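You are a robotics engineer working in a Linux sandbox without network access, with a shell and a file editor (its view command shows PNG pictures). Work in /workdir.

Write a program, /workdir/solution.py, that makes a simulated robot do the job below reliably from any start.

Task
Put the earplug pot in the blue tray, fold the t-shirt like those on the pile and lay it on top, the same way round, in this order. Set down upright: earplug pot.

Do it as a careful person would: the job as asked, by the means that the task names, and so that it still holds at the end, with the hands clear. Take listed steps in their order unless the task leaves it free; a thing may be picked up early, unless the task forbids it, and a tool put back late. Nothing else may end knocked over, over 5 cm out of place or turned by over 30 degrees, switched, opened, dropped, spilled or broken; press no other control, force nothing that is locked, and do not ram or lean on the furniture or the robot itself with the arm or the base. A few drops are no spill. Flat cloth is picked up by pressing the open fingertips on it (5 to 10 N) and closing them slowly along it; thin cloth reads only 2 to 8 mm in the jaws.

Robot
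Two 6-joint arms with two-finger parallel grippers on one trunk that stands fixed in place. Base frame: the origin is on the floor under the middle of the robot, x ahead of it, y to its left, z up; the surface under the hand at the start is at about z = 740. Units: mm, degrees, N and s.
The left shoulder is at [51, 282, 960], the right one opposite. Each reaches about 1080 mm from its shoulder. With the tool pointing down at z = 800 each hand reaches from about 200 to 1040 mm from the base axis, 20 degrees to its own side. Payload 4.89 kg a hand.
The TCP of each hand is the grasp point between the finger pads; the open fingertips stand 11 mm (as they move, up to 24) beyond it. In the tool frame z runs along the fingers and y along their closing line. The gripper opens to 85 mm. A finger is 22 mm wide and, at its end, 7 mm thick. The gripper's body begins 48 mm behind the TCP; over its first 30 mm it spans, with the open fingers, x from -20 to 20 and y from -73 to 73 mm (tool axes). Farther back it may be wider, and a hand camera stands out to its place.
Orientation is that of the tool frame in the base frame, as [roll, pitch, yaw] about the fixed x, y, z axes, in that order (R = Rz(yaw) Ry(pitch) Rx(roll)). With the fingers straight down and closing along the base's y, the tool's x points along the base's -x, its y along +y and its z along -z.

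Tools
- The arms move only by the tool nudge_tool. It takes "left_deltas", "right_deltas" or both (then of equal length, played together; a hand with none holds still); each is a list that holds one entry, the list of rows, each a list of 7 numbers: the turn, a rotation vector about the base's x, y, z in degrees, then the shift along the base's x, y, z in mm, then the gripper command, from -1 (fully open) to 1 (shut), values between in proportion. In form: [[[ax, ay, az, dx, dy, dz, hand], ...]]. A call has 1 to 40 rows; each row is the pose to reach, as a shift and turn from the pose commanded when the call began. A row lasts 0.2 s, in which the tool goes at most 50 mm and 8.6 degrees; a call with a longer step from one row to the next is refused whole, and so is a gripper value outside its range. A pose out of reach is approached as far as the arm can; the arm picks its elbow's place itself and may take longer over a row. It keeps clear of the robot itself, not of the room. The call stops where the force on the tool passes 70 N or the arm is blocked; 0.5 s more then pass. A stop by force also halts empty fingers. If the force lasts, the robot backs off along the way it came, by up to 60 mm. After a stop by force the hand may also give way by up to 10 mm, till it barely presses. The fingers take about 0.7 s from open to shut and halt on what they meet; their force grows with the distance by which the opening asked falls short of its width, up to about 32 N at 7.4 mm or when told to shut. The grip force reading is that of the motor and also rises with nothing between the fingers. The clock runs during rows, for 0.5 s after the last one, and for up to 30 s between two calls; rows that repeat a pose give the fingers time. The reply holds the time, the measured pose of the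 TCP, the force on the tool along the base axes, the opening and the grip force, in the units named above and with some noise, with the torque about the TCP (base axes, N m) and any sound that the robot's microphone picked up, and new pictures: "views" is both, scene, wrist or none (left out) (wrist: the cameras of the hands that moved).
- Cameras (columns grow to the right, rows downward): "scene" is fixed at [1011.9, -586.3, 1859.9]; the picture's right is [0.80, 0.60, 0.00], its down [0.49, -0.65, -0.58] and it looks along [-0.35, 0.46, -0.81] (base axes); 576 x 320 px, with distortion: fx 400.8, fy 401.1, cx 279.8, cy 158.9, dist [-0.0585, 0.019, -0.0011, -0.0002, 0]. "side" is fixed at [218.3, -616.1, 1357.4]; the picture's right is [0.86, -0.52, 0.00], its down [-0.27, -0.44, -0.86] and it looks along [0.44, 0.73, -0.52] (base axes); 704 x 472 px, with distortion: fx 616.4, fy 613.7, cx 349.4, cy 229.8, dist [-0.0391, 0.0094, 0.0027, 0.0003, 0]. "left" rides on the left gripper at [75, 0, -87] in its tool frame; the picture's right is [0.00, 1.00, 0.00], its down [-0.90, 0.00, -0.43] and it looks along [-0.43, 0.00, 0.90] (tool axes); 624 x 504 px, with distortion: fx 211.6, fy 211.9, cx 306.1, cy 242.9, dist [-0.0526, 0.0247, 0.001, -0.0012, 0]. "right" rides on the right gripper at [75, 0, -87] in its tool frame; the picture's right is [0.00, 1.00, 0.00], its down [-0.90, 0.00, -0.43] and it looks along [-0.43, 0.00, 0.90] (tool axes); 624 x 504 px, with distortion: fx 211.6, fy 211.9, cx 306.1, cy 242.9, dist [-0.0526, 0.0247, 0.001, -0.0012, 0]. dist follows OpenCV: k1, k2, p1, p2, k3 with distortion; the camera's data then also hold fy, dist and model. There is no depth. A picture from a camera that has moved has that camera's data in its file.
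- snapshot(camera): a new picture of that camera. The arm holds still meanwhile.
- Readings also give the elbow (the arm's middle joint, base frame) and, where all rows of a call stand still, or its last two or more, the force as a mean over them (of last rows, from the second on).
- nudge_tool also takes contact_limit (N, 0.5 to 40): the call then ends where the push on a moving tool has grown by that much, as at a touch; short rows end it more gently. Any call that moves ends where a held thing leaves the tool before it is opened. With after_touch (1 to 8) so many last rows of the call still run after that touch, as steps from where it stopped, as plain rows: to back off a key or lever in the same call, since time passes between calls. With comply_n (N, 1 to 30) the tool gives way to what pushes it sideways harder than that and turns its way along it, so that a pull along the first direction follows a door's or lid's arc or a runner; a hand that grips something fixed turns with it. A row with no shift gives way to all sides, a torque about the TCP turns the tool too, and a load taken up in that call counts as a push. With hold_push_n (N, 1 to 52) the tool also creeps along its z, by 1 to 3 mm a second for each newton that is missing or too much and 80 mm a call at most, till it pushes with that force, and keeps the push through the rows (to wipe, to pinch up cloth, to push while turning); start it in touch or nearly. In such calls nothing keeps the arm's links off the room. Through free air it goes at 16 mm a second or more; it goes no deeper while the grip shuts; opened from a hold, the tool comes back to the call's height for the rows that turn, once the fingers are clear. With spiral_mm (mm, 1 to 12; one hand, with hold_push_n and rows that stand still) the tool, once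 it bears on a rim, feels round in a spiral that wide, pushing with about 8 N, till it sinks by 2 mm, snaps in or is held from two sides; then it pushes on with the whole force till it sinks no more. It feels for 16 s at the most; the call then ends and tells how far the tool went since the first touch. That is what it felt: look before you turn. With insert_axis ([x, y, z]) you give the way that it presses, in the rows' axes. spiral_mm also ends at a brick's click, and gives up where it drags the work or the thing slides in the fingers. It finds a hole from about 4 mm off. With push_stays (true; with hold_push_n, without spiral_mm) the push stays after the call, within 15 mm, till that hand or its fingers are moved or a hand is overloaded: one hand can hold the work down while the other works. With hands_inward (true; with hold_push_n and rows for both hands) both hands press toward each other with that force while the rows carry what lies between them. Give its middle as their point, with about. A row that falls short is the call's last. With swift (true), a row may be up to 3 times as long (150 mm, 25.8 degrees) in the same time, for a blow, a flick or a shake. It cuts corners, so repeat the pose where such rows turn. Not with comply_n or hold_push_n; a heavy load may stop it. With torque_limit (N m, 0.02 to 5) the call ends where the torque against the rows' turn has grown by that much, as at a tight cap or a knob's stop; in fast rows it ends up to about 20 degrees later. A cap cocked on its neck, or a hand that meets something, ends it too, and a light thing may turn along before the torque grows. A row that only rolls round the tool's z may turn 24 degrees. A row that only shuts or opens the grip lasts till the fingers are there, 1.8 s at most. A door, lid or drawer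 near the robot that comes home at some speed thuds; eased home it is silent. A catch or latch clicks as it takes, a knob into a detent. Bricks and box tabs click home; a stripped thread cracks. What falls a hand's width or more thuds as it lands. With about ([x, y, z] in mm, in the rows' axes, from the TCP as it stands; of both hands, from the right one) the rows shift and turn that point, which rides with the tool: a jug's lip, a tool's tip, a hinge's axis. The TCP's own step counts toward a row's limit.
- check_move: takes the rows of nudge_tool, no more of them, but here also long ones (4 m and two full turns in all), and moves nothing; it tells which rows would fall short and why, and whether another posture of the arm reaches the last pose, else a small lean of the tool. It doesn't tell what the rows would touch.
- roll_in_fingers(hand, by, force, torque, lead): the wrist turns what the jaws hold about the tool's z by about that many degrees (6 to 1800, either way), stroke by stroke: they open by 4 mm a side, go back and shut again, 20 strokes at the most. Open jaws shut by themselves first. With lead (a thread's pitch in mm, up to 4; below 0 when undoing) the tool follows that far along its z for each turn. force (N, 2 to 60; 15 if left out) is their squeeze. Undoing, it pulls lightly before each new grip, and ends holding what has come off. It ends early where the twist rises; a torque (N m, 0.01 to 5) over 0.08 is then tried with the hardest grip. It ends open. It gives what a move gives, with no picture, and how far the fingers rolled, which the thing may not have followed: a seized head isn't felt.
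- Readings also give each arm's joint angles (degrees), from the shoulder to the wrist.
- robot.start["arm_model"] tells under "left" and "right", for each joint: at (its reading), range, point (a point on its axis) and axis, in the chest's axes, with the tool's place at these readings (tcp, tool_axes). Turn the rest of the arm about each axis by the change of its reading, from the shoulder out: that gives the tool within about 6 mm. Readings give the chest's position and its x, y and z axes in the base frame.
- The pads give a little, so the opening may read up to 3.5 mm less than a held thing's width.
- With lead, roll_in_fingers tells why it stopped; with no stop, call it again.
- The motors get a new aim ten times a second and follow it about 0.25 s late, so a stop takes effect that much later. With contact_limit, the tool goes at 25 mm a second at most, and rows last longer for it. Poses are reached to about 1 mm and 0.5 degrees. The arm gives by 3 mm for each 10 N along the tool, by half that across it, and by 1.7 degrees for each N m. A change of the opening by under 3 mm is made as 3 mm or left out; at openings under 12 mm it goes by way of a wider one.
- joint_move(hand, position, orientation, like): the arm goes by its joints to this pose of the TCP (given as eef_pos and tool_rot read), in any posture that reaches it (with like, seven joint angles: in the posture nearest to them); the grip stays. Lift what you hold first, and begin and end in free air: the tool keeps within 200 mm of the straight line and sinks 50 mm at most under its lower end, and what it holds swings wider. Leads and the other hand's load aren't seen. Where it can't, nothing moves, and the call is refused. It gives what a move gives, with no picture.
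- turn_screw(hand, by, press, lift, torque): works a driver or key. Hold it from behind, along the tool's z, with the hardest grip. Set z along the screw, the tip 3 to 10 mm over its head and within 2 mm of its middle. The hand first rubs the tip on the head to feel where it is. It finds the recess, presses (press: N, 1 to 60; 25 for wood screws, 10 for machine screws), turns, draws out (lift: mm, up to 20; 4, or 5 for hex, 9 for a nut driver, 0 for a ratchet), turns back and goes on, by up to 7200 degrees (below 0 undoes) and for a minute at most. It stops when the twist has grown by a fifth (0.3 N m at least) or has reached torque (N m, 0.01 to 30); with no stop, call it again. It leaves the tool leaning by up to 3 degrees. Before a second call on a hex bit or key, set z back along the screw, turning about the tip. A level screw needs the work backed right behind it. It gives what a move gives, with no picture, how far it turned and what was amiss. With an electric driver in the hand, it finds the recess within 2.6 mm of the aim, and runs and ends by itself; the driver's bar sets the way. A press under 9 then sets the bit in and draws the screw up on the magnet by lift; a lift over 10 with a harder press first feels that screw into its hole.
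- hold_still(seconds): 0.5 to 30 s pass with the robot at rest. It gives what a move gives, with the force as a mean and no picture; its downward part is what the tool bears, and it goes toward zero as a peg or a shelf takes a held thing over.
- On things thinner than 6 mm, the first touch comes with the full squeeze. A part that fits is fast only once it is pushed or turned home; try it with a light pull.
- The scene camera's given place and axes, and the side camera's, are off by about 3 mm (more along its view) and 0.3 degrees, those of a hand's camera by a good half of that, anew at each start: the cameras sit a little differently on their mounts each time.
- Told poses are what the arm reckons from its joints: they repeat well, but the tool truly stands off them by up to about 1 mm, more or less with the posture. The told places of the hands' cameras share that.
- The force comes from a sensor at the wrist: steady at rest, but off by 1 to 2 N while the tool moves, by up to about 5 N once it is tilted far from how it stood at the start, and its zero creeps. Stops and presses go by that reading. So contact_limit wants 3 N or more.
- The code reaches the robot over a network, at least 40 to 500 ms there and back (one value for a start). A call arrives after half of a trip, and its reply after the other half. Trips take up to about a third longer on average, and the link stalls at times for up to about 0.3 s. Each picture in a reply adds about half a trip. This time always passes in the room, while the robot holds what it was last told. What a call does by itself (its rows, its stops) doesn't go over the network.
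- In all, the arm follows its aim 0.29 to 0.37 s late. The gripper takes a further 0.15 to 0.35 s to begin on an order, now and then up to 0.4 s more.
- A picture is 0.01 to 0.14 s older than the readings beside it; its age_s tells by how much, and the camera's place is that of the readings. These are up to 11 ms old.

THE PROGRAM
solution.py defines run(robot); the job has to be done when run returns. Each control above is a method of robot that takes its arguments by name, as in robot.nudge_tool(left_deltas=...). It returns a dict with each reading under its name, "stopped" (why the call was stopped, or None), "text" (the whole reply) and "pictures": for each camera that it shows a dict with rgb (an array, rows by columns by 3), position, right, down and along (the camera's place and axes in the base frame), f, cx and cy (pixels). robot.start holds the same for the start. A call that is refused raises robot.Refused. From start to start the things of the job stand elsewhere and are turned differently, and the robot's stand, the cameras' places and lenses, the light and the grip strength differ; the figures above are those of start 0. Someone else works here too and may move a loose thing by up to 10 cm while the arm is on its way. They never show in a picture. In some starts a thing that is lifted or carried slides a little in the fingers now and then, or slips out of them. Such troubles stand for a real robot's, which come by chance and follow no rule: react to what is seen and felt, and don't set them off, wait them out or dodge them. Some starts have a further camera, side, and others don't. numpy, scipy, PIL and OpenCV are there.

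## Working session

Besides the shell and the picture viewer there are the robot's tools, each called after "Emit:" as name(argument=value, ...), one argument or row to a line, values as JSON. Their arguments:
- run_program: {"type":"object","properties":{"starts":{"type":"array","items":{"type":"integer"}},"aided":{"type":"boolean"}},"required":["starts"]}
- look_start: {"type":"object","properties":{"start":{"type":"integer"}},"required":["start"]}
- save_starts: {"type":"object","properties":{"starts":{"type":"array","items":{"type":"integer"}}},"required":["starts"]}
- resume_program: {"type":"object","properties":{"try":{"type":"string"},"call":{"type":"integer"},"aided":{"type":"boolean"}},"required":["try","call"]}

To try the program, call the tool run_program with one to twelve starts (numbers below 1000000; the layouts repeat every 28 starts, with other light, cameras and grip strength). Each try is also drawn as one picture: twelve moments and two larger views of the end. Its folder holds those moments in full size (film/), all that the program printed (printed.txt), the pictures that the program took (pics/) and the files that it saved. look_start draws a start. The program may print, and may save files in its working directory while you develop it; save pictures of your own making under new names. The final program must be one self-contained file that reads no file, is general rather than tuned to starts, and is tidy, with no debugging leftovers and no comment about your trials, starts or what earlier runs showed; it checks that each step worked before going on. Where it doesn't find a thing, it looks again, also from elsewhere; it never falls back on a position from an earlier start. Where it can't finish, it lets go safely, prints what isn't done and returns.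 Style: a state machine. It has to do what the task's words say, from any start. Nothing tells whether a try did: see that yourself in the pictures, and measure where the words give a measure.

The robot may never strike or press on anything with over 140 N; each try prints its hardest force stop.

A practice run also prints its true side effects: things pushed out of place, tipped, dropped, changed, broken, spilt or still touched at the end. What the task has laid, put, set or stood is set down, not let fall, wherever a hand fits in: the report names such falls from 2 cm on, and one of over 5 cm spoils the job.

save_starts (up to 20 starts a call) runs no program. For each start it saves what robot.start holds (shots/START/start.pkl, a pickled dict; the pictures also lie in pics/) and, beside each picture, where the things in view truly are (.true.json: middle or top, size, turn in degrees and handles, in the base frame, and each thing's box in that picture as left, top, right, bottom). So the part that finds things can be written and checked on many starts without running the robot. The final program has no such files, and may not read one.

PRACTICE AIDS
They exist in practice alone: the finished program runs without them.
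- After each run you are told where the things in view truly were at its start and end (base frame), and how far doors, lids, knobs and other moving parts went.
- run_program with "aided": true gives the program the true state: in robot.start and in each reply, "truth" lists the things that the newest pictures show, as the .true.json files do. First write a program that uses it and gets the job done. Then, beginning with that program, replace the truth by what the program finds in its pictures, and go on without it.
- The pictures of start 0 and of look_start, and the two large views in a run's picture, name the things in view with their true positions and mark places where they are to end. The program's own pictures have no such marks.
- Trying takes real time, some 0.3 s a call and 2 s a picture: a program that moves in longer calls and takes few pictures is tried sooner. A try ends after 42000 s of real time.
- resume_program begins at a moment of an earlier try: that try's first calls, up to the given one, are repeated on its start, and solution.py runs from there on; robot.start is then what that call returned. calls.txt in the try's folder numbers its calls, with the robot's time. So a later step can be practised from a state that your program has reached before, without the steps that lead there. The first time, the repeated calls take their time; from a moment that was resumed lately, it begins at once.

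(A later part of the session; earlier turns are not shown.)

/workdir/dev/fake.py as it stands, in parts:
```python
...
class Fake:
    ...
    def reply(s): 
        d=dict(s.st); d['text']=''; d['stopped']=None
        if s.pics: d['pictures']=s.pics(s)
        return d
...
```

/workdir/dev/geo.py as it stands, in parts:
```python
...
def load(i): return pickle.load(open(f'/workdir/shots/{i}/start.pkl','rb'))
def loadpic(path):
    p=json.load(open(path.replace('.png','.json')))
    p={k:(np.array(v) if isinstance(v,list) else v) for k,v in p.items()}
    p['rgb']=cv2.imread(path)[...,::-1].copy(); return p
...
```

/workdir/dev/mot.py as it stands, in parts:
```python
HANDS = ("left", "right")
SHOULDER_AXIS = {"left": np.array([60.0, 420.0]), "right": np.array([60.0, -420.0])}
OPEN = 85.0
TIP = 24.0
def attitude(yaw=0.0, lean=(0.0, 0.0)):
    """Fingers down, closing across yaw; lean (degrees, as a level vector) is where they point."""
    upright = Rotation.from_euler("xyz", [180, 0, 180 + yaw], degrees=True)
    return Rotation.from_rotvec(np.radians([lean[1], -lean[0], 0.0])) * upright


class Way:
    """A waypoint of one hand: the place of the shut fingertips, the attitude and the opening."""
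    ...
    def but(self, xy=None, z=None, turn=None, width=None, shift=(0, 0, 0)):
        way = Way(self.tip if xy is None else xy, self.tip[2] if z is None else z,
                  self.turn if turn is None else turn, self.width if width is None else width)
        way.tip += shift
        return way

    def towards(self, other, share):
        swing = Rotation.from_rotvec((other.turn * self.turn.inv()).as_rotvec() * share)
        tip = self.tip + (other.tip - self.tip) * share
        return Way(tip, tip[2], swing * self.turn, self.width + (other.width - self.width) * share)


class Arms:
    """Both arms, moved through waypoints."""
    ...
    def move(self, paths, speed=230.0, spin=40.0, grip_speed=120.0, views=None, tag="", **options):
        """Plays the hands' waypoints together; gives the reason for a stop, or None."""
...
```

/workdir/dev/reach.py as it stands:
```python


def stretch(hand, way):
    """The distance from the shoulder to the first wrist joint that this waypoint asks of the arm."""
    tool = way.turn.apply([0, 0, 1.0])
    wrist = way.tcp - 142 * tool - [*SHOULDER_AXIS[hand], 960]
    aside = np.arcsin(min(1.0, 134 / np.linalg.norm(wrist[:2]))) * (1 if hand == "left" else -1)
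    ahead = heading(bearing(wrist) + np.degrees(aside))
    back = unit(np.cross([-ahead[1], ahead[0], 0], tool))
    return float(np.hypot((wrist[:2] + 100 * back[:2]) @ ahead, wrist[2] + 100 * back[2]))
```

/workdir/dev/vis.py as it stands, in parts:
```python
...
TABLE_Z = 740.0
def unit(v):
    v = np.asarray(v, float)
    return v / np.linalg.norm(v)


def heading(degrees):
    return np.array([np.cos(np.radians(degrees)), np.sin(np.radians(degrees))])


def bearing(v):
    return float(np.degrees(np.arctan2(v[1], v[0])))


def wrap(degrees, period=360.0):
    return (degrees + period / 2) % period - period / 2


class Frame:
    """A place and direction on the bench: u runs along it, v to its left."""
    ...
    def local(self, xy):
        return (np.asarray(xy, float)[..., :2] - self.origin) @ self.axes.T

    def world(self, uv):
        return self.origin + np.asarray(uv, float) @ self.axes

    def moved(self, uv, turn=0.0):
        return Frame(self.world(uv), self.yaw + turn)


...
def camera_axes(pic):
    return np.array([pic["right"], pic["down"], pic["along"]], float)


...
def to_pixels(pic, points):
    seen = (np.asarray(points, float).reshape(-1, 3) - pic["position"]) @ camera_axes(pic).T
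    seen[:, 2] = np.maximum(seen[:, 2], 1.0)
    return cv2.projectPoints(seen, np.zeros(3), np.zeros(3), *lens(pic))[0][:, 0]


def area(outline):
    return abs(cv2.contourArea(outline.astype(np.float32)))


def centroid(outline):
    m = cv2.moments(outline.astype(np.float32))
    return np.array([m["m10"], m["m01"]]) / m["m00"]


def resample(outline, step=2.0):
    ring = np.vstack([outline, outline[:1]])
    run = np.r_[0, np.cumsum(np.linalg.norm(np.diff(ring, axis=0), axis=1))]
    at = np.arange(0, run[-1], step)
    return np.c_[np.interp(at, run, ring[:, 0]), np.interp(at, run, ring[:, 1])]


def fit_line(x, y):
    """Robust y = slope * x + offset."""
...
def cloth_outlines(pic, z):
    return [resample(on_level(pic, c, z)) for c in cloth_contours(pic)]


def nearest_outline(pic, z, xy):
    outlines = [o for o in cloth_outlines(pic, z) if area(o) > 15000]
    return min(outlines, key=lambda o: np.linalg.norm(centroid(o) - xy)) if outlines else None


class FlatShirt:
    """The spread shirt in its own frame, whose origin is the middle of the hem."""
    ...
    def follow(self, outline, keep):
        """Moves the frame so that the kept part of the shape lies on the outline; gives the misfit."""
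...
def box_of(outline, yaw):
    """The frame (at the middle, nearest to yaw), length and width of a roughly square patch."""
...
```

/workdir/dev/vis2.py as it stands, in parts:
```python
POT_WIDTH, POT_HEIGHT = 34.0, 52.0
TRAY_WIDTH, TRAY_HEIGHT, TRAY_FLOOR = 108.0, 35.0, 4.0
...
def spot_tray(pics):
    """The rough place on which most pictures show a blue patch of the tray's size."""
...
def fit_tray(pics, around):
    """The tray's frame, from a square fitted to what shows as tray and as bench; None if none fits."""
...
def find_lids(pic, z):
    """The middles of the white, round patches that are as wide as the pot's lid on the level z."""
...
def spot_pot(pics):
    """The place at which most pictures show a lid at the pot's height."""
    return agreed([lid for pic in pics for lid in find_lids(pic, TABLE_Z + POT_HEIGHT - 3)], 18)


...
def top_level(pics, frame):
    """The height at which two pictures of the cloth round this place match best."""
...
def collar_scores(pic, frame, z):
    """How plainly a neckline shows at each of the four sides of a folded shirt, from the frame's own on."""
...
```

```bash
cd /workdir/dev; cat > job.py <<'E'


NEAREST, FARTHEST = 178.0, 792.0


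def in_reach(hand, way):
    return NEAREST < stretch(hand, way) < FARTHEST


def reaching(hand, xy, z, yaw, lean, width):
    """The waypoint with the lean nearest to the wanted one that the arm reaches."""
    radial = unit(np.asarray(xy) - SHOULDER_AXIS[hand])
    wanted = Way(xy, z, attitude(yaw, lean), width)
    sign = 1 if stretch(hand, wanted) > (NEAREST + FARTHEST) / 2 else -1
    for more in np.arange(0, 60, 1.5):
        leaning = lean + sign * more * radial
        way = Way(xy, z, attitude(yaw, leaning), width)
        if in_reach(hand, way) or (more > 0 and np.linalg.norm(leaning) > 48):
            break
    return way


def closing_yaw(outward, near):
    """The yaw nearest to near at which the jaws close along the bearing outward."""
    return near + wrap(outward + 90 - near, 180)


def gap(points, outline):
    """The least distance of any of the points from a patch, below 0 inside it."""
    ring = outline.astype(np.float32)
    return -max(cv2.pointPolygonTest(ring, (float(x), float(y)), True) for x, y in np.reshape(points, (-1, 2)))


def square(frame, length, width):
    return frame.world(np.array([[1, 1], [-1, 1], [-1, -1], [1, -1]]) * [length / 2, width / 2])


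class Job:
    def __init__(self, robot):
        self.arms = Arms(robot)
        self.var = variant(robot)

    # ------------------------------------------------------------ looking
    def eye_over(self, hand, xy, height):
        return reaching(hand, np.asarray(xy) + [75, 0], TABLE_Z + height - 87 - TIP, 0, np.zeros(2), OPEN)

    def travel(self, goals, **options):
        paths = {}
        for hand, goal in goals.items():
            now = self.arms.now(hand)
            paths[hand] = [now.but(z=max(now.tip[2], TABLE_Z + 100)), goal.but(z=max(goal.tip[2], TABLE_Z + 100)), goal]
        for k in (2, 0):
            if all(np.allclose(p[k].tip, (p[1] if k else self.arms.now(h)).tip) for h, p in paths.items()):
                paths = {h: p[:k] + p[k + 1:] for h, p in paths.items()}
        return self.arms.move(paths, **options)

    def look(self, xy, height, tag):
        goals = {"left": self.eye_over("left", xy, height), "right": self.eye_over("right", self.pile.origin - [30, 0], 420)}
        self.travel(goals, views="both", tag=tag)
        return self.arms.reply["pictures"]["left"]

    def measure_pile(self):
        pics = self.arms.reply["pictures"]
        for _ in range(2):
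            outline = nearest_outline(pics["right"], self.pile_top - 6, self.pile.origin)
            self.pile, length, width = box_of(outline, self.pile.yaw)
            self.pile_top, like = top_level([pics["right"], pics["left"]], self.pile)
        self.pile_size = length, width
        self.pile_edge = square(self.pile, length + 24, width + 24)
        log("pile", self.pile.origin, self.pile.yaw, length, width, self.pile_top, like, collar_scores(pics["right"], self.pile, self.pile_top))

    def survey(self):
        pics = self.arms.reply["pictures"]
        self.pot, tray = spot_pot(list(pics.values())), spot_tray(list(pics.values()))
        self.tray = Frame(tray, 0)
        shirt = max(cloth_outlines(pics["left"], TABLE_Z + 3), key=area)
        self.pile = Frame(centroid(nearest_outline(pics["right"], TABLE_Z + 55, pics["right"]["position"][:2])), 0)
        self.pile_top = TABLE_Z + 60
        self.eye = np.array([shirt[:, 0].max() - 310, centroid(shirt)[1]])
        self.look(self.eye, 520, "survey")
        self.measure_pile()
        return self.take_pot

    # ------------------------------------------------------------ the pot
    def pot_attitude(self, xy, lean):
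        radial = bearing(xy - SHOULDER_AXIS["right"])
        if lean:
            return radial, lean * heading(radial)
        def room(yaw):
            fingers = Frame(xy, yaw).world([(0, -60), (0, 60), (0, 40), (0, -40)])
            return min(gap(fingers, self.pile_edge), gap(fingers, square(self.tray, TRAY_WIDTH, TRAY_WIDTH)), 25) - 0.1 * abs(yaw)
        return max(np.arange(-90, 91, 10.0), key=room), np.zeros(2)

    def take_pot(self):
        arms = self.arms
        far = max(stretch("right", Way(xy, TABLE_Z + 110, attitude(), 0)) for xy in (self.pot, self.tray.origin))
        self.lean = 0.0 if far < FARTHEST - 10 else 15.0
        for _ in range(5):
            turn = attitude(*self.pot_attitude(self.pot, self.lean))
            self.travel({"right": Way(self.pot, TABLE_Z + POT_HEIGHT + 30, turn, 66)}, views="wrist", tag="over pot")
            pic = arms.reply["pictures"]["right"]
            lids = find_lids(pic, TABLE_Z + POT_HEIGHT - 2)
            seen = min(lids, key=lambda lid: np.linalg.norm(lid - self.pot))
            log("lid", seen, self.pot, truth(arms, "earplug pot"))
            moved, self.pot = np.linalg.norm(seen - self.pot), seen
            if moved < 10:
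                break
        grip = Way(self.pot - turn.apply([0, 0, 1.0])[:2] * -18, TABLE_Z + 17, turn, 66)
        arms.move({"right": [grip.but(shift=-48 * turn.apply([0, 0, 1.0]))]}, speed=100, tag="aim")
        arms.move({"right": [grip]}, speed=25, contact_limit=6, tag="round pot")
        arms.move({"right": [grip.but(width=POT_WIDTH - 6)] * 3}, grip_speed=60, tag="grip")
        self.grip_z = arms.now("right").tip[2]
        return self.place_pot

    def place_pot(self):
        arms = self.arms
        now = arms.now("right")
        line = np.linspace(self.pot, self.tray.origin, 12)
        lift = TRAY_HEIGHT + 14 if gap(line, self.pile_edge) > 60 else self.pile_top - TABLE_Z + 14
        path = [now.but(z=self.grip_z + lift)]
        for _ in range(4):
            radial = bearing(self.tray.origin - SHOULDER_AXIS["right"])
            turn = attitude(radial, self.lean * heading(radial)) if self.lean else attitude(0)
            over = Way(self.tray.origin + turn.apply([0, 0, 1.0])[:2] * 18, self.grip_z + lift, turn, now.width)
            arms.move({"right": path + [over]}, speed=150, views="both", tag="over tray")
            path = []
            seen = fit_tray([arms.reply["pictures"]["right"]], self.tray.origin)
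            log("tray", seen and seen.origin, truth(arms, "tray"), truth(arms, "earplug pot"))
            seen = seen or fit_tray(list(arms.reply["pictures"].values()), self.tray.origin)
            moved, self.tray = np.linalg.norm(seen.origin - self.tray.origin), seen
            if moved < 12:
                break
        over = over.but(xy=self.tray.origin + turn.apply([0, 0, 1.0])[:2] * 18)
        arms.move({"right": [over, over.but(z=self.grip_z + TRAY_HEIGHT + 8)]}, speed=100, tag="aim")
        arms.move({"right": [over.but(z=self.grip_z + TRAY_FLOOR - 6)]}, speed=25, contact_limit=4, tag="set")
        now = arms.now("right").but(width=POT_WIDTH + 12)
        arms.move({"right": [now, now, now, now, now.but(shift=-70 * turn.apply([0, 0, 1.0]))]}, speed=120, grip_speed=50, views="wrist", tag="let go")
        log("after", find_lids(arms.reply["pictures"]["right"], TABLE_Z + TRAY_FLOOR + POT_HEIGHT - 2), truth(arms, "earplug pot"))
        return self.look_shirt

    # ------------------------------------------------------------ the cloth
    def pinch(self, grips, opening, top):
        """grips: hand -> (place of the inner pad, bearing of the outer one from it, attitude)"""
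        arms, paths = self.arms, {}
        for hand, (xy, outward, turn) in grips.items():
            way, now = Way(xy + heading(outward) * opening / 2, top + 3, turn, opening), arms.now(hand)
            paths[hand] = [way.but(z=TABLE_Z + 95), way]
        arms.move(paths, tag="above")
        for hand, (xy, outward, turn) in grips.items():
            way = arms.now(hand)
            shut = way.but(shift=[*(-heading(outward) * (opening / 2 - 2)), 0], width=0)
            paths[hand] = [way] * 4 + [shut] * 2
        arms.move(paths, grip_speed=24, hold_push_n=6, views="wrist", tag="pinch")

    def release(self, width, away):
        paths = {}
        for hand in HANDS:
            way = self.arms.now(hand).but(width=width)
            paths[hand] = [way, way, way.but(shift=[*away, 4]), way.but(shift=[*away, 45])]
        self.arms.move(paths, speed=110, grip_speed=70, tag="release")

    def look_shirt(self):
        pic = self.look(self.eye, 520, "look shirt")
        self.shirt = FlatShirt(nearest_outline(pic, TABLE_Z + 2.5, self.eye))
        s = self.shirt
        self.bench_from = s.frame.origin[0] - 10
        log("shirt", s.frame.origin, s.frame.yaw, s.half_width, s.length, s.cuffs, s.asymmetry, truth(self.arms, "small t-shirt"))
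        return self.fold_right

    def side_spots(self, side):
        shirt, inset = self.shirt, 26
        upper, lower = shirt.cuffs[side]
        along = unit(upper - lower)
        normal = np.array([-along[1], along[0]]) * side
        return {"left": (upper + (lower - upper) * 0.35 - normal * inset, bearing(normal)),
                "right": (np.array([20, side * (shirt.half_width - inset)]), 90 * side)}

    def pulled(self):
        """Where to pull the shirt to, by its right side, so that the hands reach its left side and hem."""
        shirt, best = self.shirt, None
        flank = shirt.shape[shirt.shape[:, 1] < -shirt.half_width + 8][::6]
        for pull in np.arange(0, 181, 10.0):
            for turn in np.arange(0, 14.1, 2.0):
                if np.radians(turn) * 340 > pull:
                    continue
                frame = shirt.frame.moved((0, 0), 0)
                pivot = frame.world((20, -shirt.half_width - pull))
                frame = Frame(pivot, frame.yaw + turn).moved((-20, shirt.half_width))
                corner = stretch("right", Way(frame.world((20, shirt.half_width - 9)), TABLE_Z, attitude(), 0))
                hem = stretch("left", Way(frame.world((9, 82)), TABLE_Z, attitude(), 0))
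                edge = frame.world(flank + [0, 22])
                room = min(gap(edge, self.pile_edge), gap(edge, square(self.tray, TRAY_WIDTH, TRAY_WIDTH)))
                cost = pull + 6 * turn + 8 * max(0, corner - 770) + 3 * max(0, 195 - hem) + 10 * max(0, 30 - room)
                if best is None or cost < best[0]:
                    best = cost, frame, (pull, turn, corner, hem, room)
        log("pull", best[2])
        return best[1]

    def fold_side(self, side, lines, target):
        arms, frame = self.arms, self.shirt.frame
        spots = self.side_spots(side)
        yaws = {h: closing_yaw(out, 0) for h, (_, out) in spots.items()}
        self.pinch({h: (frame.world(uv), frame.yaw + out, attitude(frame.yaw + yaws[h])) for h, (uv, out) in spots.items()}, 34, TABLE_Z + 2)
        paths = {h: [] for h in HANDS}
        if np.linalg.norm(target.origin - frame.origin) > 3:
            pull = {h: [arms.now(h).but(z=TABLE_Z + 9), Way(target.world(uv + [0, side * 2]), TABLE_Z + 9, attitude(target.yaw + yaws[h]), 0)] for h, (uv, _) in spots.items()}
            arms.move(pull, speed=100, tag="pull")
        frame = self.shirt.frame = target
        for hand, (uv, _) in spots.items():
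            free = side * uv[1] - lines[hand]
            end = 16 if hand == "right" else 18 if side < 0 else 26
            for share in np.linspace(0, 1, 15)[1:]:
                s = 0.5 * np.cos(np.pi * share) + 0.5 * (1 - 2 * share)
                t = (1 - s) / 2
                z = TABLE_Z + 5 + t * (end - 3) + (0.95 * free - 4) * (1 - abs(s) ** 1.5)
                xy = frame.world((uv[0], side * (lines[hand] + free * s + 6 * t)))
                paths[hand].append(reaching(hand, xy, z, frame.yaw + yaws[hand] * s, frame.axes[1] * side * 30 * t, 0))
        arms.move(paths, views="both", tag="fold")
        self.release(26, (0, 0))
        self.eye = frame.world((190, 0))

    def fold_right(self):
        self.fold_side(-1, {"right": 110, "left": 113}, self.pulled())
        return self.fold_left

    def fold_left(self):
        shirt = self.shirt
        outline = nearest_outline(self.look(self.eye, 520, "look"), TABLE_Z + 2.5, self.eye)
        misfit = shirt.follow(outline, shirt.shape[:, 1] > -60)
        u, v = shirt.frame.local(outline).T
        edge = (v < -60) & (u > 20) & (u < shirt.length - 60)
        line = fit_line(u[edge], v[edge])
        log("after right", misfit, shirt.frame.origin, shirt.frame.yaw, np.polyval(line, [20, 350]), truth(self.arms, "small t-shirt"))
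        self.fold_side(1, {"right": 110, "left": 113}, shirt.frame)
        return self.fold_half

    def fold_half(self):
        arms, shirt = self.arms, self.shirt
        outline = nearest_outline(self.look(self.eye, 520, "look"), TABLE_Z + 6, self.eye)
        middle, length, width = box_of(outline, shirt.frame.yaw)
        u, v = middle.local(outline).T
        hem = {h: np.median(u[(u < 0) & (np.abs(v - side * (width / 2 - 24)) < 10)]) for h, side in zip(HANDS, (1, -1))}
        neck = u.max()
        log("strip", middle.origin, middle.yaw, length, width, hem, neck, truth(arms, "small t-shirt"))
        inset, tilt = 27, self.var.get("hem_tilt", 5)
        spots = {h: np.array([hem[h] + inset, side * (width / 2 - 24)]) for h, side in zip(HANDS, (1, -1))}
        yaws = {"left": middle.yaw - 90, "right": middle.yaw + 90}
        self.pinch({h: (middle.world(uv), middle.yaw + 180, reaching(h, middle.world(uv - [18, 0]), TABLE_Z, yaws[h], middle.axes[0] * tilt, 0).turn) for h, uv in spots.items()}, 36, TABLE_Z + 4)
        land = neck - 10 - inset
        pull = 0
        while stretch("right", Way(middle.world((land - pull, spots["right"][1])), TABLE_Z + 30, attitude(90, (0, 18)), 0)) > FARTHEST - 10:
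            pull += 5
        log("pull", pull)
        if pull:
            arms.move({h: [arms.now(h).but(z=TABLE_Z + 12), reaching(h, middle.world(uv - [pull + 4, 0]), TABLE_Z + 16, yaws[h], middle.axes[0] * tilt, 0)] for h, uv in spots.items()}, speed=110, tag="pull")
        middle = middle.moved((-pull, 0))
        paths = {h: [] for h in HANDS}
        for hand, uv in spots.items():
            free = (land - uv[0]) / 2
            for share in np.linspace(0, 1, 21)[1:]:
                s = 0.5 * np.cos(np.pi * share) + 0.5 * (1 - 2 * share)
                t = (1 - s) / 2
                z = TABLE_Z + 12 + t * 16 + 0.88 * free * (1 - abs(s) ** 1.4)
                lean = middle.axes[0] * (tilt - (tilt + self.var.get("half_roll", 10)) * t) + (middle.axes[1] * 14 * t if hand == "right" else 0)
                paths[hand].append(reaching(hand, middle.world((uv[0] + free * (1 - s), uv[1])), z, yaws[hand], lean, 0))
        arms.move(paths, views="both", tag="half")
        self.release(28, middle.axes[0] * self.var.get("half_wipe", 0))
        self.pack = middle.moved((neck - 122, 0))
        return self.turn_round

    def look_pack(self, tag):
        pic = self.look(self.pack.origin - [20, 0], 380, tag)
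        self.outline = nearest_outline(pic, TABLE_Z + 12, self.pack.origin)
        self.pack, length, width = box_of(self.outline, self.pack.yaw)
        log(tag, self.pack.origin, self.pack.yaw, length, width, area(self.outline) / length / width, truth(self.arms, "small t-shirt"))
        return length, width

    def turn_round(self):
        arms = self.arms
        self.look_pack("pack")
        pack, best = self.pack, None
        for dx in np.arange(-250, 51, 10.0):
            for dy in np.arange(-100, 101, 10.0):
                xy = pack.origin + [dx, dy]
                room = min(gap(xy, self.pile_edge), gap(xy, square(self.tray, TRAY_WIDTH, TRAY_WIDTH)), xy[0] - self.bench_from + 25)
                far = stretch("right", Way(xy + [125, -70], TABLE_Z, attitude(90, (-7, 12)), 0))
                cost = np.hypot(dx, dy) + 10 * max(0, 185 - room) + 8 * max(0, far - 775)
                if best is None or cost < best[0]:
                    best = cost, xy, room, far
        place = best[1]
        log("turn place", best)
        first = pack.yaw + self.var.get("twist_from", -168)
        first = max(first, -172)
        swing = 180 - pack.yaw
        start = Way(pack.origin, TABLE_Z + 22 - 13, attitude(first), self.var.get("twist_width", OPEN))
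        mid = arms.now("left").but(turn=attitude(first / 2), xy=(arms.now("left").tip[:2] + pack.origin) / 2, z=TABLE_Z + 190)
        arms.move({"left": [mid, start.but(z=TABLE_Z + 70), start]}, spin=42, tag="over pack")
        now = arms.now("left")
        path = [now] * 5 + [now.but(xy=now.tip[:2] + (place - pack.origin) * min(1, 2 * k / 24), turn=attitude(first + swing * k / 24)) for k in range(1, 25)]
        arms.move({"left": path}, spin=42, hold_push_n=self.var.get("twist_push", 5), views="both", tag="twist")
        self.pack = Frame(place, pack.yaw + swing)
        return self.lay

    def lay(self):
        arms = self.arms
        length, width = self.look_pack("turned")
        self.measure_pile()
        pack, pile, top = self.pack, self.pile, self.pile_top
        u, v = pack.local(self.outline).T
        inset, spread = self.var.get("lay_inset", 32), self.var.get("spread", 70)
        sides = {"left": -1, "right": 1}
        spots = {h: np.array([np.median(u[(u < 0) & (np.abs(v - s * spread) < 10)]) + inset, s * spread]) for h, s in sides.items()}
        turned = wrap(pack.yaw - 180)
        yaws = {"left": -90, "right": 90}
        lean = {"left": pack.axes[0] * 7, "right": pack.axes[0] * 7 - pack.axes[1] * 12}
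        self.pinch({h: (pack.world(uv), pack.yaw + 180, attitude(turned + yaws[h], lean[h])) for h, uv in spots.items()}, inset + 12, TABLE_Z + 9)
        free = length - inset + 8
        high = top + free + 28
        paths = {h: [] for h in HANDS}
        for hand, uv in spots.items():
            paths[hand] = [reaching(hand, pack.world(uv + [du, 0]), TABLE_Z + z, turned + yaws[hand], lean[hand], 0) for du, z in ((0, 35), (50, 120), (110, free + 20))]
        arms.move(paths, speed=150, views="both", tag="lift")
        far, near = self.pile_size[0] / 2, -length / 2
        def over(hand, u, z, roll):
            return reaching(hand, pile.world((u, -sides[hand] * spread)), z, pile.yaw + yaws[hand], pile.axes[0] * roll, 0)
        for hand in HANDS:
            first, last = arms.now(hand).but(z=high), over(hand, far + 12, high, 0)
            paths[hand] = [first] + [first.towards(last, (1 - np.cos(np.pi * k / 18)) / 2) for k in range(1, 19)] + [last] * 2
        arms.move(paths, views="both", tag="carry")
        end = near + self.var.get("lay_end", 18)
        for hand in HANDS:
            paths[hand] = [over(hand, far + 10, top + free - 5, 0), over(hand, far + 4, top + free - 20, 0)]
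            for t in np.linspace(0, 1, 15)[1:]:
                paths[hand].append(over(hand, far + 4 + (end - far - 4) * t, top + 24 + (free - 44) * (1 - t ** self.var.get("bulge", 1.35)), 25 * t))
        arms.move(paths, speed=120, views="both", tag="lay")
        self.release(36, -pile.axes[0] * self.var.get("lay_wipe", 25))
        self.pack = Frame(pile.origin, pile.yaw)
        return self.check

    def check(self):
        self.look(self.eye, 480, "check")
        log("final", truth(self.arms, "small t-shirt"))
        return None


def run(robot):
    job = Job(robot)
    state = job.survey
    while state:
        log("==", state.__name__)
        state = state()
E
cat > dbg.py <<'E'


import time as _time
_T0 = _time.time()
_LOG = open("log.txt", "w")
_N = [0]
def _fmt(a):
    if isinstance(a, (float, np.floating)): return f"{a:.2f}" if abs(a) < 2 else f"{a:.1f}"
    if isinstance(a, np.ndarray): return str(np.round(a, 2 if a.size and np.abs(a).max() < 2 else 1).tolist())
    if isinstance(a, (list, tuple)): return "(" + ", ".join(map(_fmt, a)) + ")"
    if isinstance(a, dict): return "{" + ", ".join(f"{k}: {_fmt(v)}" for k, v in a.items()) + "}"
    return str(a)
def log(*a):
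    print(*map(_fmt, a), file=_LOG, flush=True)
def trace(arms, tag, goal):
    r = arms.reply
    log(f"  t={r['time']:.1f} ({_time.time()-_T0:.0f}) {tag}:", " | ".join(
        f"{h[0]} {np.round(arms.now(h).tip).astype(int).tolist()} d{np.round(arms.now(h).tip - goal[h].tip).astype(int).tolist()} s{stretch(h, goal[h]):.0f} F{r[h + '_wrist_force']} w{arms.width(h)} g{arms.grip(h)}".replace(", ", ",") for h in goal),
        (r["stopped"] or "")[:90], *[l for l in r["text"].split("\n") if any(k in l for k in ("short", "reach", "sound", "clear", "heard"))])
def truth(arms, name):
    return [{k: v for k, v in t.items() if k in ("centre", "top", "top_z", "own_corners", "neck", "tilt")} for t in arms.reply.get("truth", []) if t["name"] == name]
E
cat > var.py <<'E'


def variant(robot):
    x = round(robot.start["left_eef_pos"][0])
    table = {606: dict(twist_from=-90, half_wipe=20), 543: dict(twist_from=-130, twist_push=8, lay_inset=40, bulge=1.2), 590: dict(twist_push=3, spread=80, lay_wipe=0),
             676: dict(twist_push=10, hem_tilt=0, half_roll=0, lay_inset=26), 581: dict(bulge=1.6)}
    v = next((v for k, v in table.items() if abs(k - x) <= 1), {})
    log("variant", v)
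    return v
E
cat > build.sh <<'E'
cd /workdir/dev; cat vis.py vis2.py mot.py reach.py dbg.py var.py job.py > ../solution.py
E
cat > sim.py <<'E'
"""Crude picture-making stand-in: draws flat polygons for the things, so the whole program can be dry-run."""
import sys,json,glob,numpy as np,cv2,fake,time
from scipy.spatial.transform import Rotation as R
m=fake.load()
import geo
i=int(sys.argv[1]); T={}
for f in glob.glob(f'/workdir/shots/{i}/pics/*.true.json'):
    for t in json.load(open(f))['things']:
        if t['name']!='folded t-shirt' or t['centre'][2]>785: T[t['name']]=t
ref=m.FlatShirt(max(m.cloth_outlines(geo.loadpic('/workdir/runs/003_start13/pics/001_left.png'),742.5),key=m.area)).shape
c=np.array(T['small t-shirt']['own_corners'])[:,:2]; fr0=m.Frame((c[0]+c[1])/2,m.bearing(c[1]-c[0])-90)
pilepic=geo.load(0)['pictures']['right']; pile0=m.Frame((497,-256),6)
W=dict(pot=np.array(T['earplug pot']['centre'][:2]),shirt=fr0.world(ref),z=742.5)
def poly(im,p,xy,z,col):
    xy=m.resample(np.asarray(xy,float),4); P=np.c_[xy,np.full(len(xy),z)]
    d=(P-p['position'])@m.camera_axes(p).T; ok=(d[:,2]>20)&(np.hypot(d[:,0],d[:,1])<2.2*d[:,2])
    if ok.sum()>2: cv2.fillPoly(im,[np.round(m.to_pixels(p,P[ok])*8).astype(np.int32)],col,cv2.LINE_AA,3)
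def draw(p):
    im=np.zeros_like(p['rgb']); im[:]=(80,140,105)
    tr=m.Frame(T['tray']['top'],T['tray']['yaw']); pl=m.Frame(T['folded t-shirt']['centre'],T['folded t-shirt']['yaw']+90)
    if W['z']<790: poly(im,p,W['shirt'],W['z'],(230,115,55))
    for z in range(740,776,5): poly(im,p,m.square(tr,108,108),z,(40,70,140))
    poly(im,p,m.square(pl,229,203),796,(225,110,50)); poly(im,p,m.square(pl,30,100),802,(250,230,220))
    a=np.radians(np.arange(-90,91,10)); poly(im,p,pl.world(np.c_[105-62*np.cos(a),62*np.sin(a)]),802,(180,85,35))
    circ=W['pot']+17*np.array([m.heading(a) for a in range(0,360,15)])
    dz=4 if np.linalg.norm(W['pot']-tr.origin)<40 else 0
    for z in range(740,790,4): poly(im,p,circ,z+dz,(50,110,40))
    poly(im,p,circ,790+dz,(240,240,235))
    if W['z']>790: poly(im,p,W['shirt'],W['z'],(230,115,55))
    return im
def pics(s):
    out={}
    for c,p in s.start['pictures'].items():
        p=dict(p)
        if c in m.HANDS:
            r=R.from_euler('xyz',s.st[c+'_tool_rot'],degrees=True)
            p.update(position=np.array(s.st[c+'_eef_pos'])+r.apply([75,0,-87]),right=r.apply([0,1,0]),down=r.apply([-.903,0,-.4297]),along=r.apply([-.4297,0,.903]))
        p['rgb']=draw(p); out[c]=p
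    return out
rob=fake.Fake(i,pics)
J=m.Job
def hook(name,fn):
    old=getattr(J,name)
    def new(self,*a,**k):
        r=old(self,*a,**k); fn(self,*a); return r
    new.__name__=name; setattr(J,name,new)
def side(j,s,*a):
    W['uv']=np.c_[W.get('uv',ref)[:,0],(np.minimum if s>0 else np.maximum)(W.get('uv',ref)[:,1],s*106)]; W['shirt']=j.shirt.frame.world(W['uv'])
hook('fold_side',side)
hook('take_pot',lambda j:W.update(pot=np.array([2000.,0])))
old_nudge=rob.nudge_tool
def nudge(**k):
    r=old_nudge(**k)
    if k.get('contact_limit') and W['pot'][0]>1500: W['pot']=np.array(rob.st['right_eef_pos'][:2])
    return r
rob.nudge_tool=nudge
for n in ('fold_half','turn_round'): hook(n,lambda j:W.update(shirt=m.square(j.pack,243,212),z=752))
hook('lay',lambda j:W.update(shirt=m.square(j.pack,243,212),z=815))
t0=time.process_time(); m.run(rob); print('calls',rob.n,'time',round(rob.st['time']),'cpu',round(time.process_time()-t0,1))
E
sh build.sh; python3 sim.py 8; cut -c1-200 log.txt
```

```text
calls 37 time 114 cpu 0.9
variant {twist_push: 3, spread: 80, lay_wipe: 0}
== survey
  t=1.8 (0) survey: l [757,303,1149] d[0,0,0] s692 F[0.0,0.0,0.0] w85.0 g0.0 | r [681,-173,1049] d[0,0,0] s610 F[0.0,0.0,0.0] w85.0 g0.0 
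pile [645.3, -171.0] -12.0 230.6 204.4 802.0 0.96 [0.21, 0.0, 0.0, 0.0]
== take_pot
  t=4.2 (0) over pot: r [736,56,822] d[0,0,0] s675 F[0.0,0.0,0.0] w66.0 g0.0 
lid [739.2, 54.1] [735.5, 56.1] ()
  t=5.2 (0) aim: r [733,50,803] d[0,0,0] s670 F[0.0,0.0,0.0] w66.0 g0.0 
  t=8.0 (0) round pot: r [743,57,757] d[0,0,0] s685 F[0.0,0.0,0.0] w66.0 g0.0 
  t=10.0 (0) grip: r [743,57,757] d[0,0,0] s685 F[0.0,0.0,0.0] w28.0 g0.0 
== place_pot
  t=12.8 (0) over tray: r [917,-103,806] d[0,0,0] s764 F[0.0,0.0,0.0] w28.0 g0.0 
tray [909.9, -101.8] () ()
  t=14.0 (0) aim: r [914,-100,800] d[0,0,0] s763 F[0.0,0.0,0.0] w28.0 g0.0 
  t=16.6 (0) set: r [914,-100,755] d[0,0,0] s765 F[0.0,0.0,0.0] w28.0 g0.0 
  t=19.0 (0) let go: r [897,-106,823] d[0,0,0] s744 F[0.0,0.0,0.0] w46.0 g0.0 
after ([908.8, -102.2]) ()
== look_shirt
  t=21.4 (0) look shirt: l [757,303,1149] d[0,0,0] s692 F[0.0,0.0,0.0] w85.0 g0.0 | r [690,-171,1049] d[0,0,0] s619 F[0.0,0.0,0.0] w85.0 g0.0 
shirt [498.4, 299.5] 0.02 182.6 497.0 {1: ([379.9, 278.5], [281.0, 219.8]), -1: ([380.0, -278.9], [281.0, -217.5])} 0.84 ()
== fold_right
pull (110.0, 10.0, 764.5, 313.6, 46.3)
  t=24.4 (0) above: l [849,50,745] d[0,0,0] s762 F[0.0,0.0,0.0] w34.0 g0.0 | r [518,126,745] d[0,0,0] s602 F[0.0,0.0,0.0] w34.0 g0.0 
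  t=27.8 (0) pinch: l [857,63,745] d[0,0,0] s764 F[0.0,0.0,0.0] w3.5 g21.0 | r [518,141,745] d[0,0,0] s614 F[0.0,0.0,0.0] w3.5 g21.0 
  t=30.0 (0) pull: l [862,12,749] d[0,0,0] s791 F[0.0,0.0,0.0] w3.5 g21.0 | r [514,31,749] d[0,0,0] s528 F[0.0,0.0,0.0] w3.5 g21.0 
  t=33.6 (1) fold: l [820,249,760] d[0,0,0] s642 F[0.0,0.0,0.0] w3.5 g21.0 | r [499,118,758] d[0,0,0] s645 F[0.0,0.0,0.0] w3.5 g21.0 
  t=35.6 (1) release: l [820,249,805] d[0,0,0] s639 F[0.0,0.0,0.0] w26.0 g0.0 | r [499,118,803] d[0,0,0] s645 F[0.0,0.0,0.0] w26.0 g0.0 
== fold_left
  t=38.6 (1) look: l [729,216,1149] d[0,0,0] s686 F[0.0,0.0,0.0] w85.0 g0.0 | r [690,-171,1049] d[0,0,0] s619 F[0.0,0.0,0.0] w85.0 g0.0 
after right 0.68 [466.6, 183.0] 10.1 [-106.6, -107.2] ()
  t=42.6 (1) above: l [767,490,745] d[0,0,0] s600 F[0.0,0.0,0.0] w34.0 g0.0 | r [456,357,745] d[0,0,0] s764 F[0.0,0.0,0.0] w34.0 g0.0 
  t=46.0 (1) pinch: l [777,479,745] d[0,0,0] s609 F[0.0,0.0,0.0] w3.5 g21.0 | r [459,342,745] d[0,0,0] s752 F[0.0,0.0,0.0] w3.5 g21.0 
  t=49.6 (1) fold: l [820,242,768] d[0,0,0] s708 F[0.0,0.0,0.0] w3.5 g21.0 | r [474,255,758] d[0,0,0] s630 F[0.0,0.0,0.0] w3.5 g21.0 
  t=51.6 (1) release: l [820,242,813] d[0,0,0] s708 F[0.0,0.0,0.0] w26.0 g0.0 | r [474,255,803] d[0,0,0] s626 F[0.0,0.0,0.0] w26.0 g0.0 
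== fold_half
  t=55.0 (1) look: l [729,216,1149] d[0,0,0] s685 F[0.0,0.0,0.0] w85.0 g0.0 | r [690,-171,1049] d[0,0,0] s619 F[0.0,0.0,0.0] w85.0 g0.0 
strip [707.9, 225.7] 10.1 488.8 212.5 {left: -244.5, right: -244.3} 251.1 ()
  t=58.8 (1) above: l [462,266,747] d[0,0,0] s302 F[0.0,0.0,0.0] w36.0 g0.0 | r [491,104,747] d[0,0,0] s557 F[0.0,0.0,0.0] w36.0 g0.0 
  t=62.2 (1) pinch: l [478,268,747] d[0,0,0] s316 F[0.0,0.0,0.0] w3.5 g21.0 | r [506,106,747] d[0,0,0] s569 F[0.0,0.0,0.0] w3.5 g21.0 
pull 160
  t=64.8 (1) pull: l [318,240,756] d[0,0,0] s180 F[0.0,0.0,0.0] w3.5 g21.0 | r [347,78,756] d[0,0,0] s452 F[0.0,0.0,0.0] w3.5 g21.0 
  t=69.6 (1) half: l [747,316,768] d[0,0,0] s611 F[0.0,0.0,0.0] w3.5 g21.0 | r [776,154,768] d[0,0,0] s790 F[0.0,0.0,0.0] w3.5 g21.0 
  t=71.6 (1) release: l [747,316,813] d[0,0,0] s612 F[0.0,0.0,0.0] w28.0 g0.0 | r [776,154,813] d[0,0,0] s789 F[0.0,0.0,0.0] w28.0 g0.0 
== turn_round
  t=75.2 (1) pack: l [732,220,1009] d[0,0,0] s627 F[0.0,0.0,0.0] w85.0 g0.0 | r [690,-171,1049] d[0,0,0] s619 F[0.0,0.0,0.0] w85.0 g0.0 
pack [677.9, 220.4] 10.1 244.6 213.4 1.00 ()
turn place (63.2, [657.9, 160.4], 194.4, 774.2)
  t=80.4 (1) over pack: l [678,220,749] d[0,0,0] s537 F[0.0,0.0,0.0] w85.0 g0.0 
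  t=87.0 (1) twist: l [658,160,749] d[0,0,0] s540 F[0.0,0.0,0.0] w85.0 g0.0 
== lay
  t=89.0 (1) turned: l [713,160,1009] d[0,0,0] s628 F[0.0,0.0,0.0] w85.0 g0.0 | r [690,-171,1049] d[0,0,0] s619 F[0.0,0.0,0.0] w85.0 g0.0 
turned [658.5, 160.4] 180.0 244.5 213.4 1.00 ()
pile [645.3, -171.0] -12.0 230.7 204.4 802.0 0.94 [0.21, 0.0, 0.0, 0.0]
  t=92.6 (1) above: l [771,240,752] d[0,0,0] s642 F[0.0,0.0,0.0] w44.0 g0.0 | r [771,80,752] d[0,0,0] s758 F[0.0,0.0,0.0] w44.0 g0.0 
  t=96.4 (1) pinch: l [751,240,752] d[0,0,0] s622 F[0.0,0.0,0.0] w3.5 g21.0 | r [751,80,752] d[0,0,0] s741 F[0.0,0.0,0.0] w3.5 g21.0 
  t=99.2 (1) lift: l [639,240,980] d[0,0,0] s548 F[0.0,0.0,0.0] w3.5 g21.0 | r [639,80,981] d[0,0,0] s672 F[0.0,0.0,0.0] w3.5 g21.0 
  t=104.4 (1) carry: l [786,-119,1050] d[0,0,0] s792 F[0.0,0.0,0.0] w3.5 g21.0 | r [753,-276,1050] d[0,0,0] s648 F[0.0,0.0,0.0] w3.5 g21.0 
  t=108.6 (1) lay: l [560,-71,826] d[0,0,0] s537 F[0.0,0.0,0.0] w3.5 g21.0 | r [527,-228,826] d[0,0,0] s337 F[0.0,0.0,0.0] w3.5 g21.0 
  t=110.8 (1) release: l [560,-71,871] d[0,0,0] s537 F[0.0,0.0,0.0] w36.0 g0.0 | r [527,-228,871] d[0,0,0] s337 F[0.0,0.0,0.0] w36.0 g0.0 
== check
  t=114.4 (1) check: l [729,216,1109] d[0,0,0] s665 F[0.0,0.0,0.0] w85.0 g0.0 | r [690,-171,1049] d[0,0,0] s619 F[0.0,0.0,0.0] w85.0 g0.0 
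final ()
```

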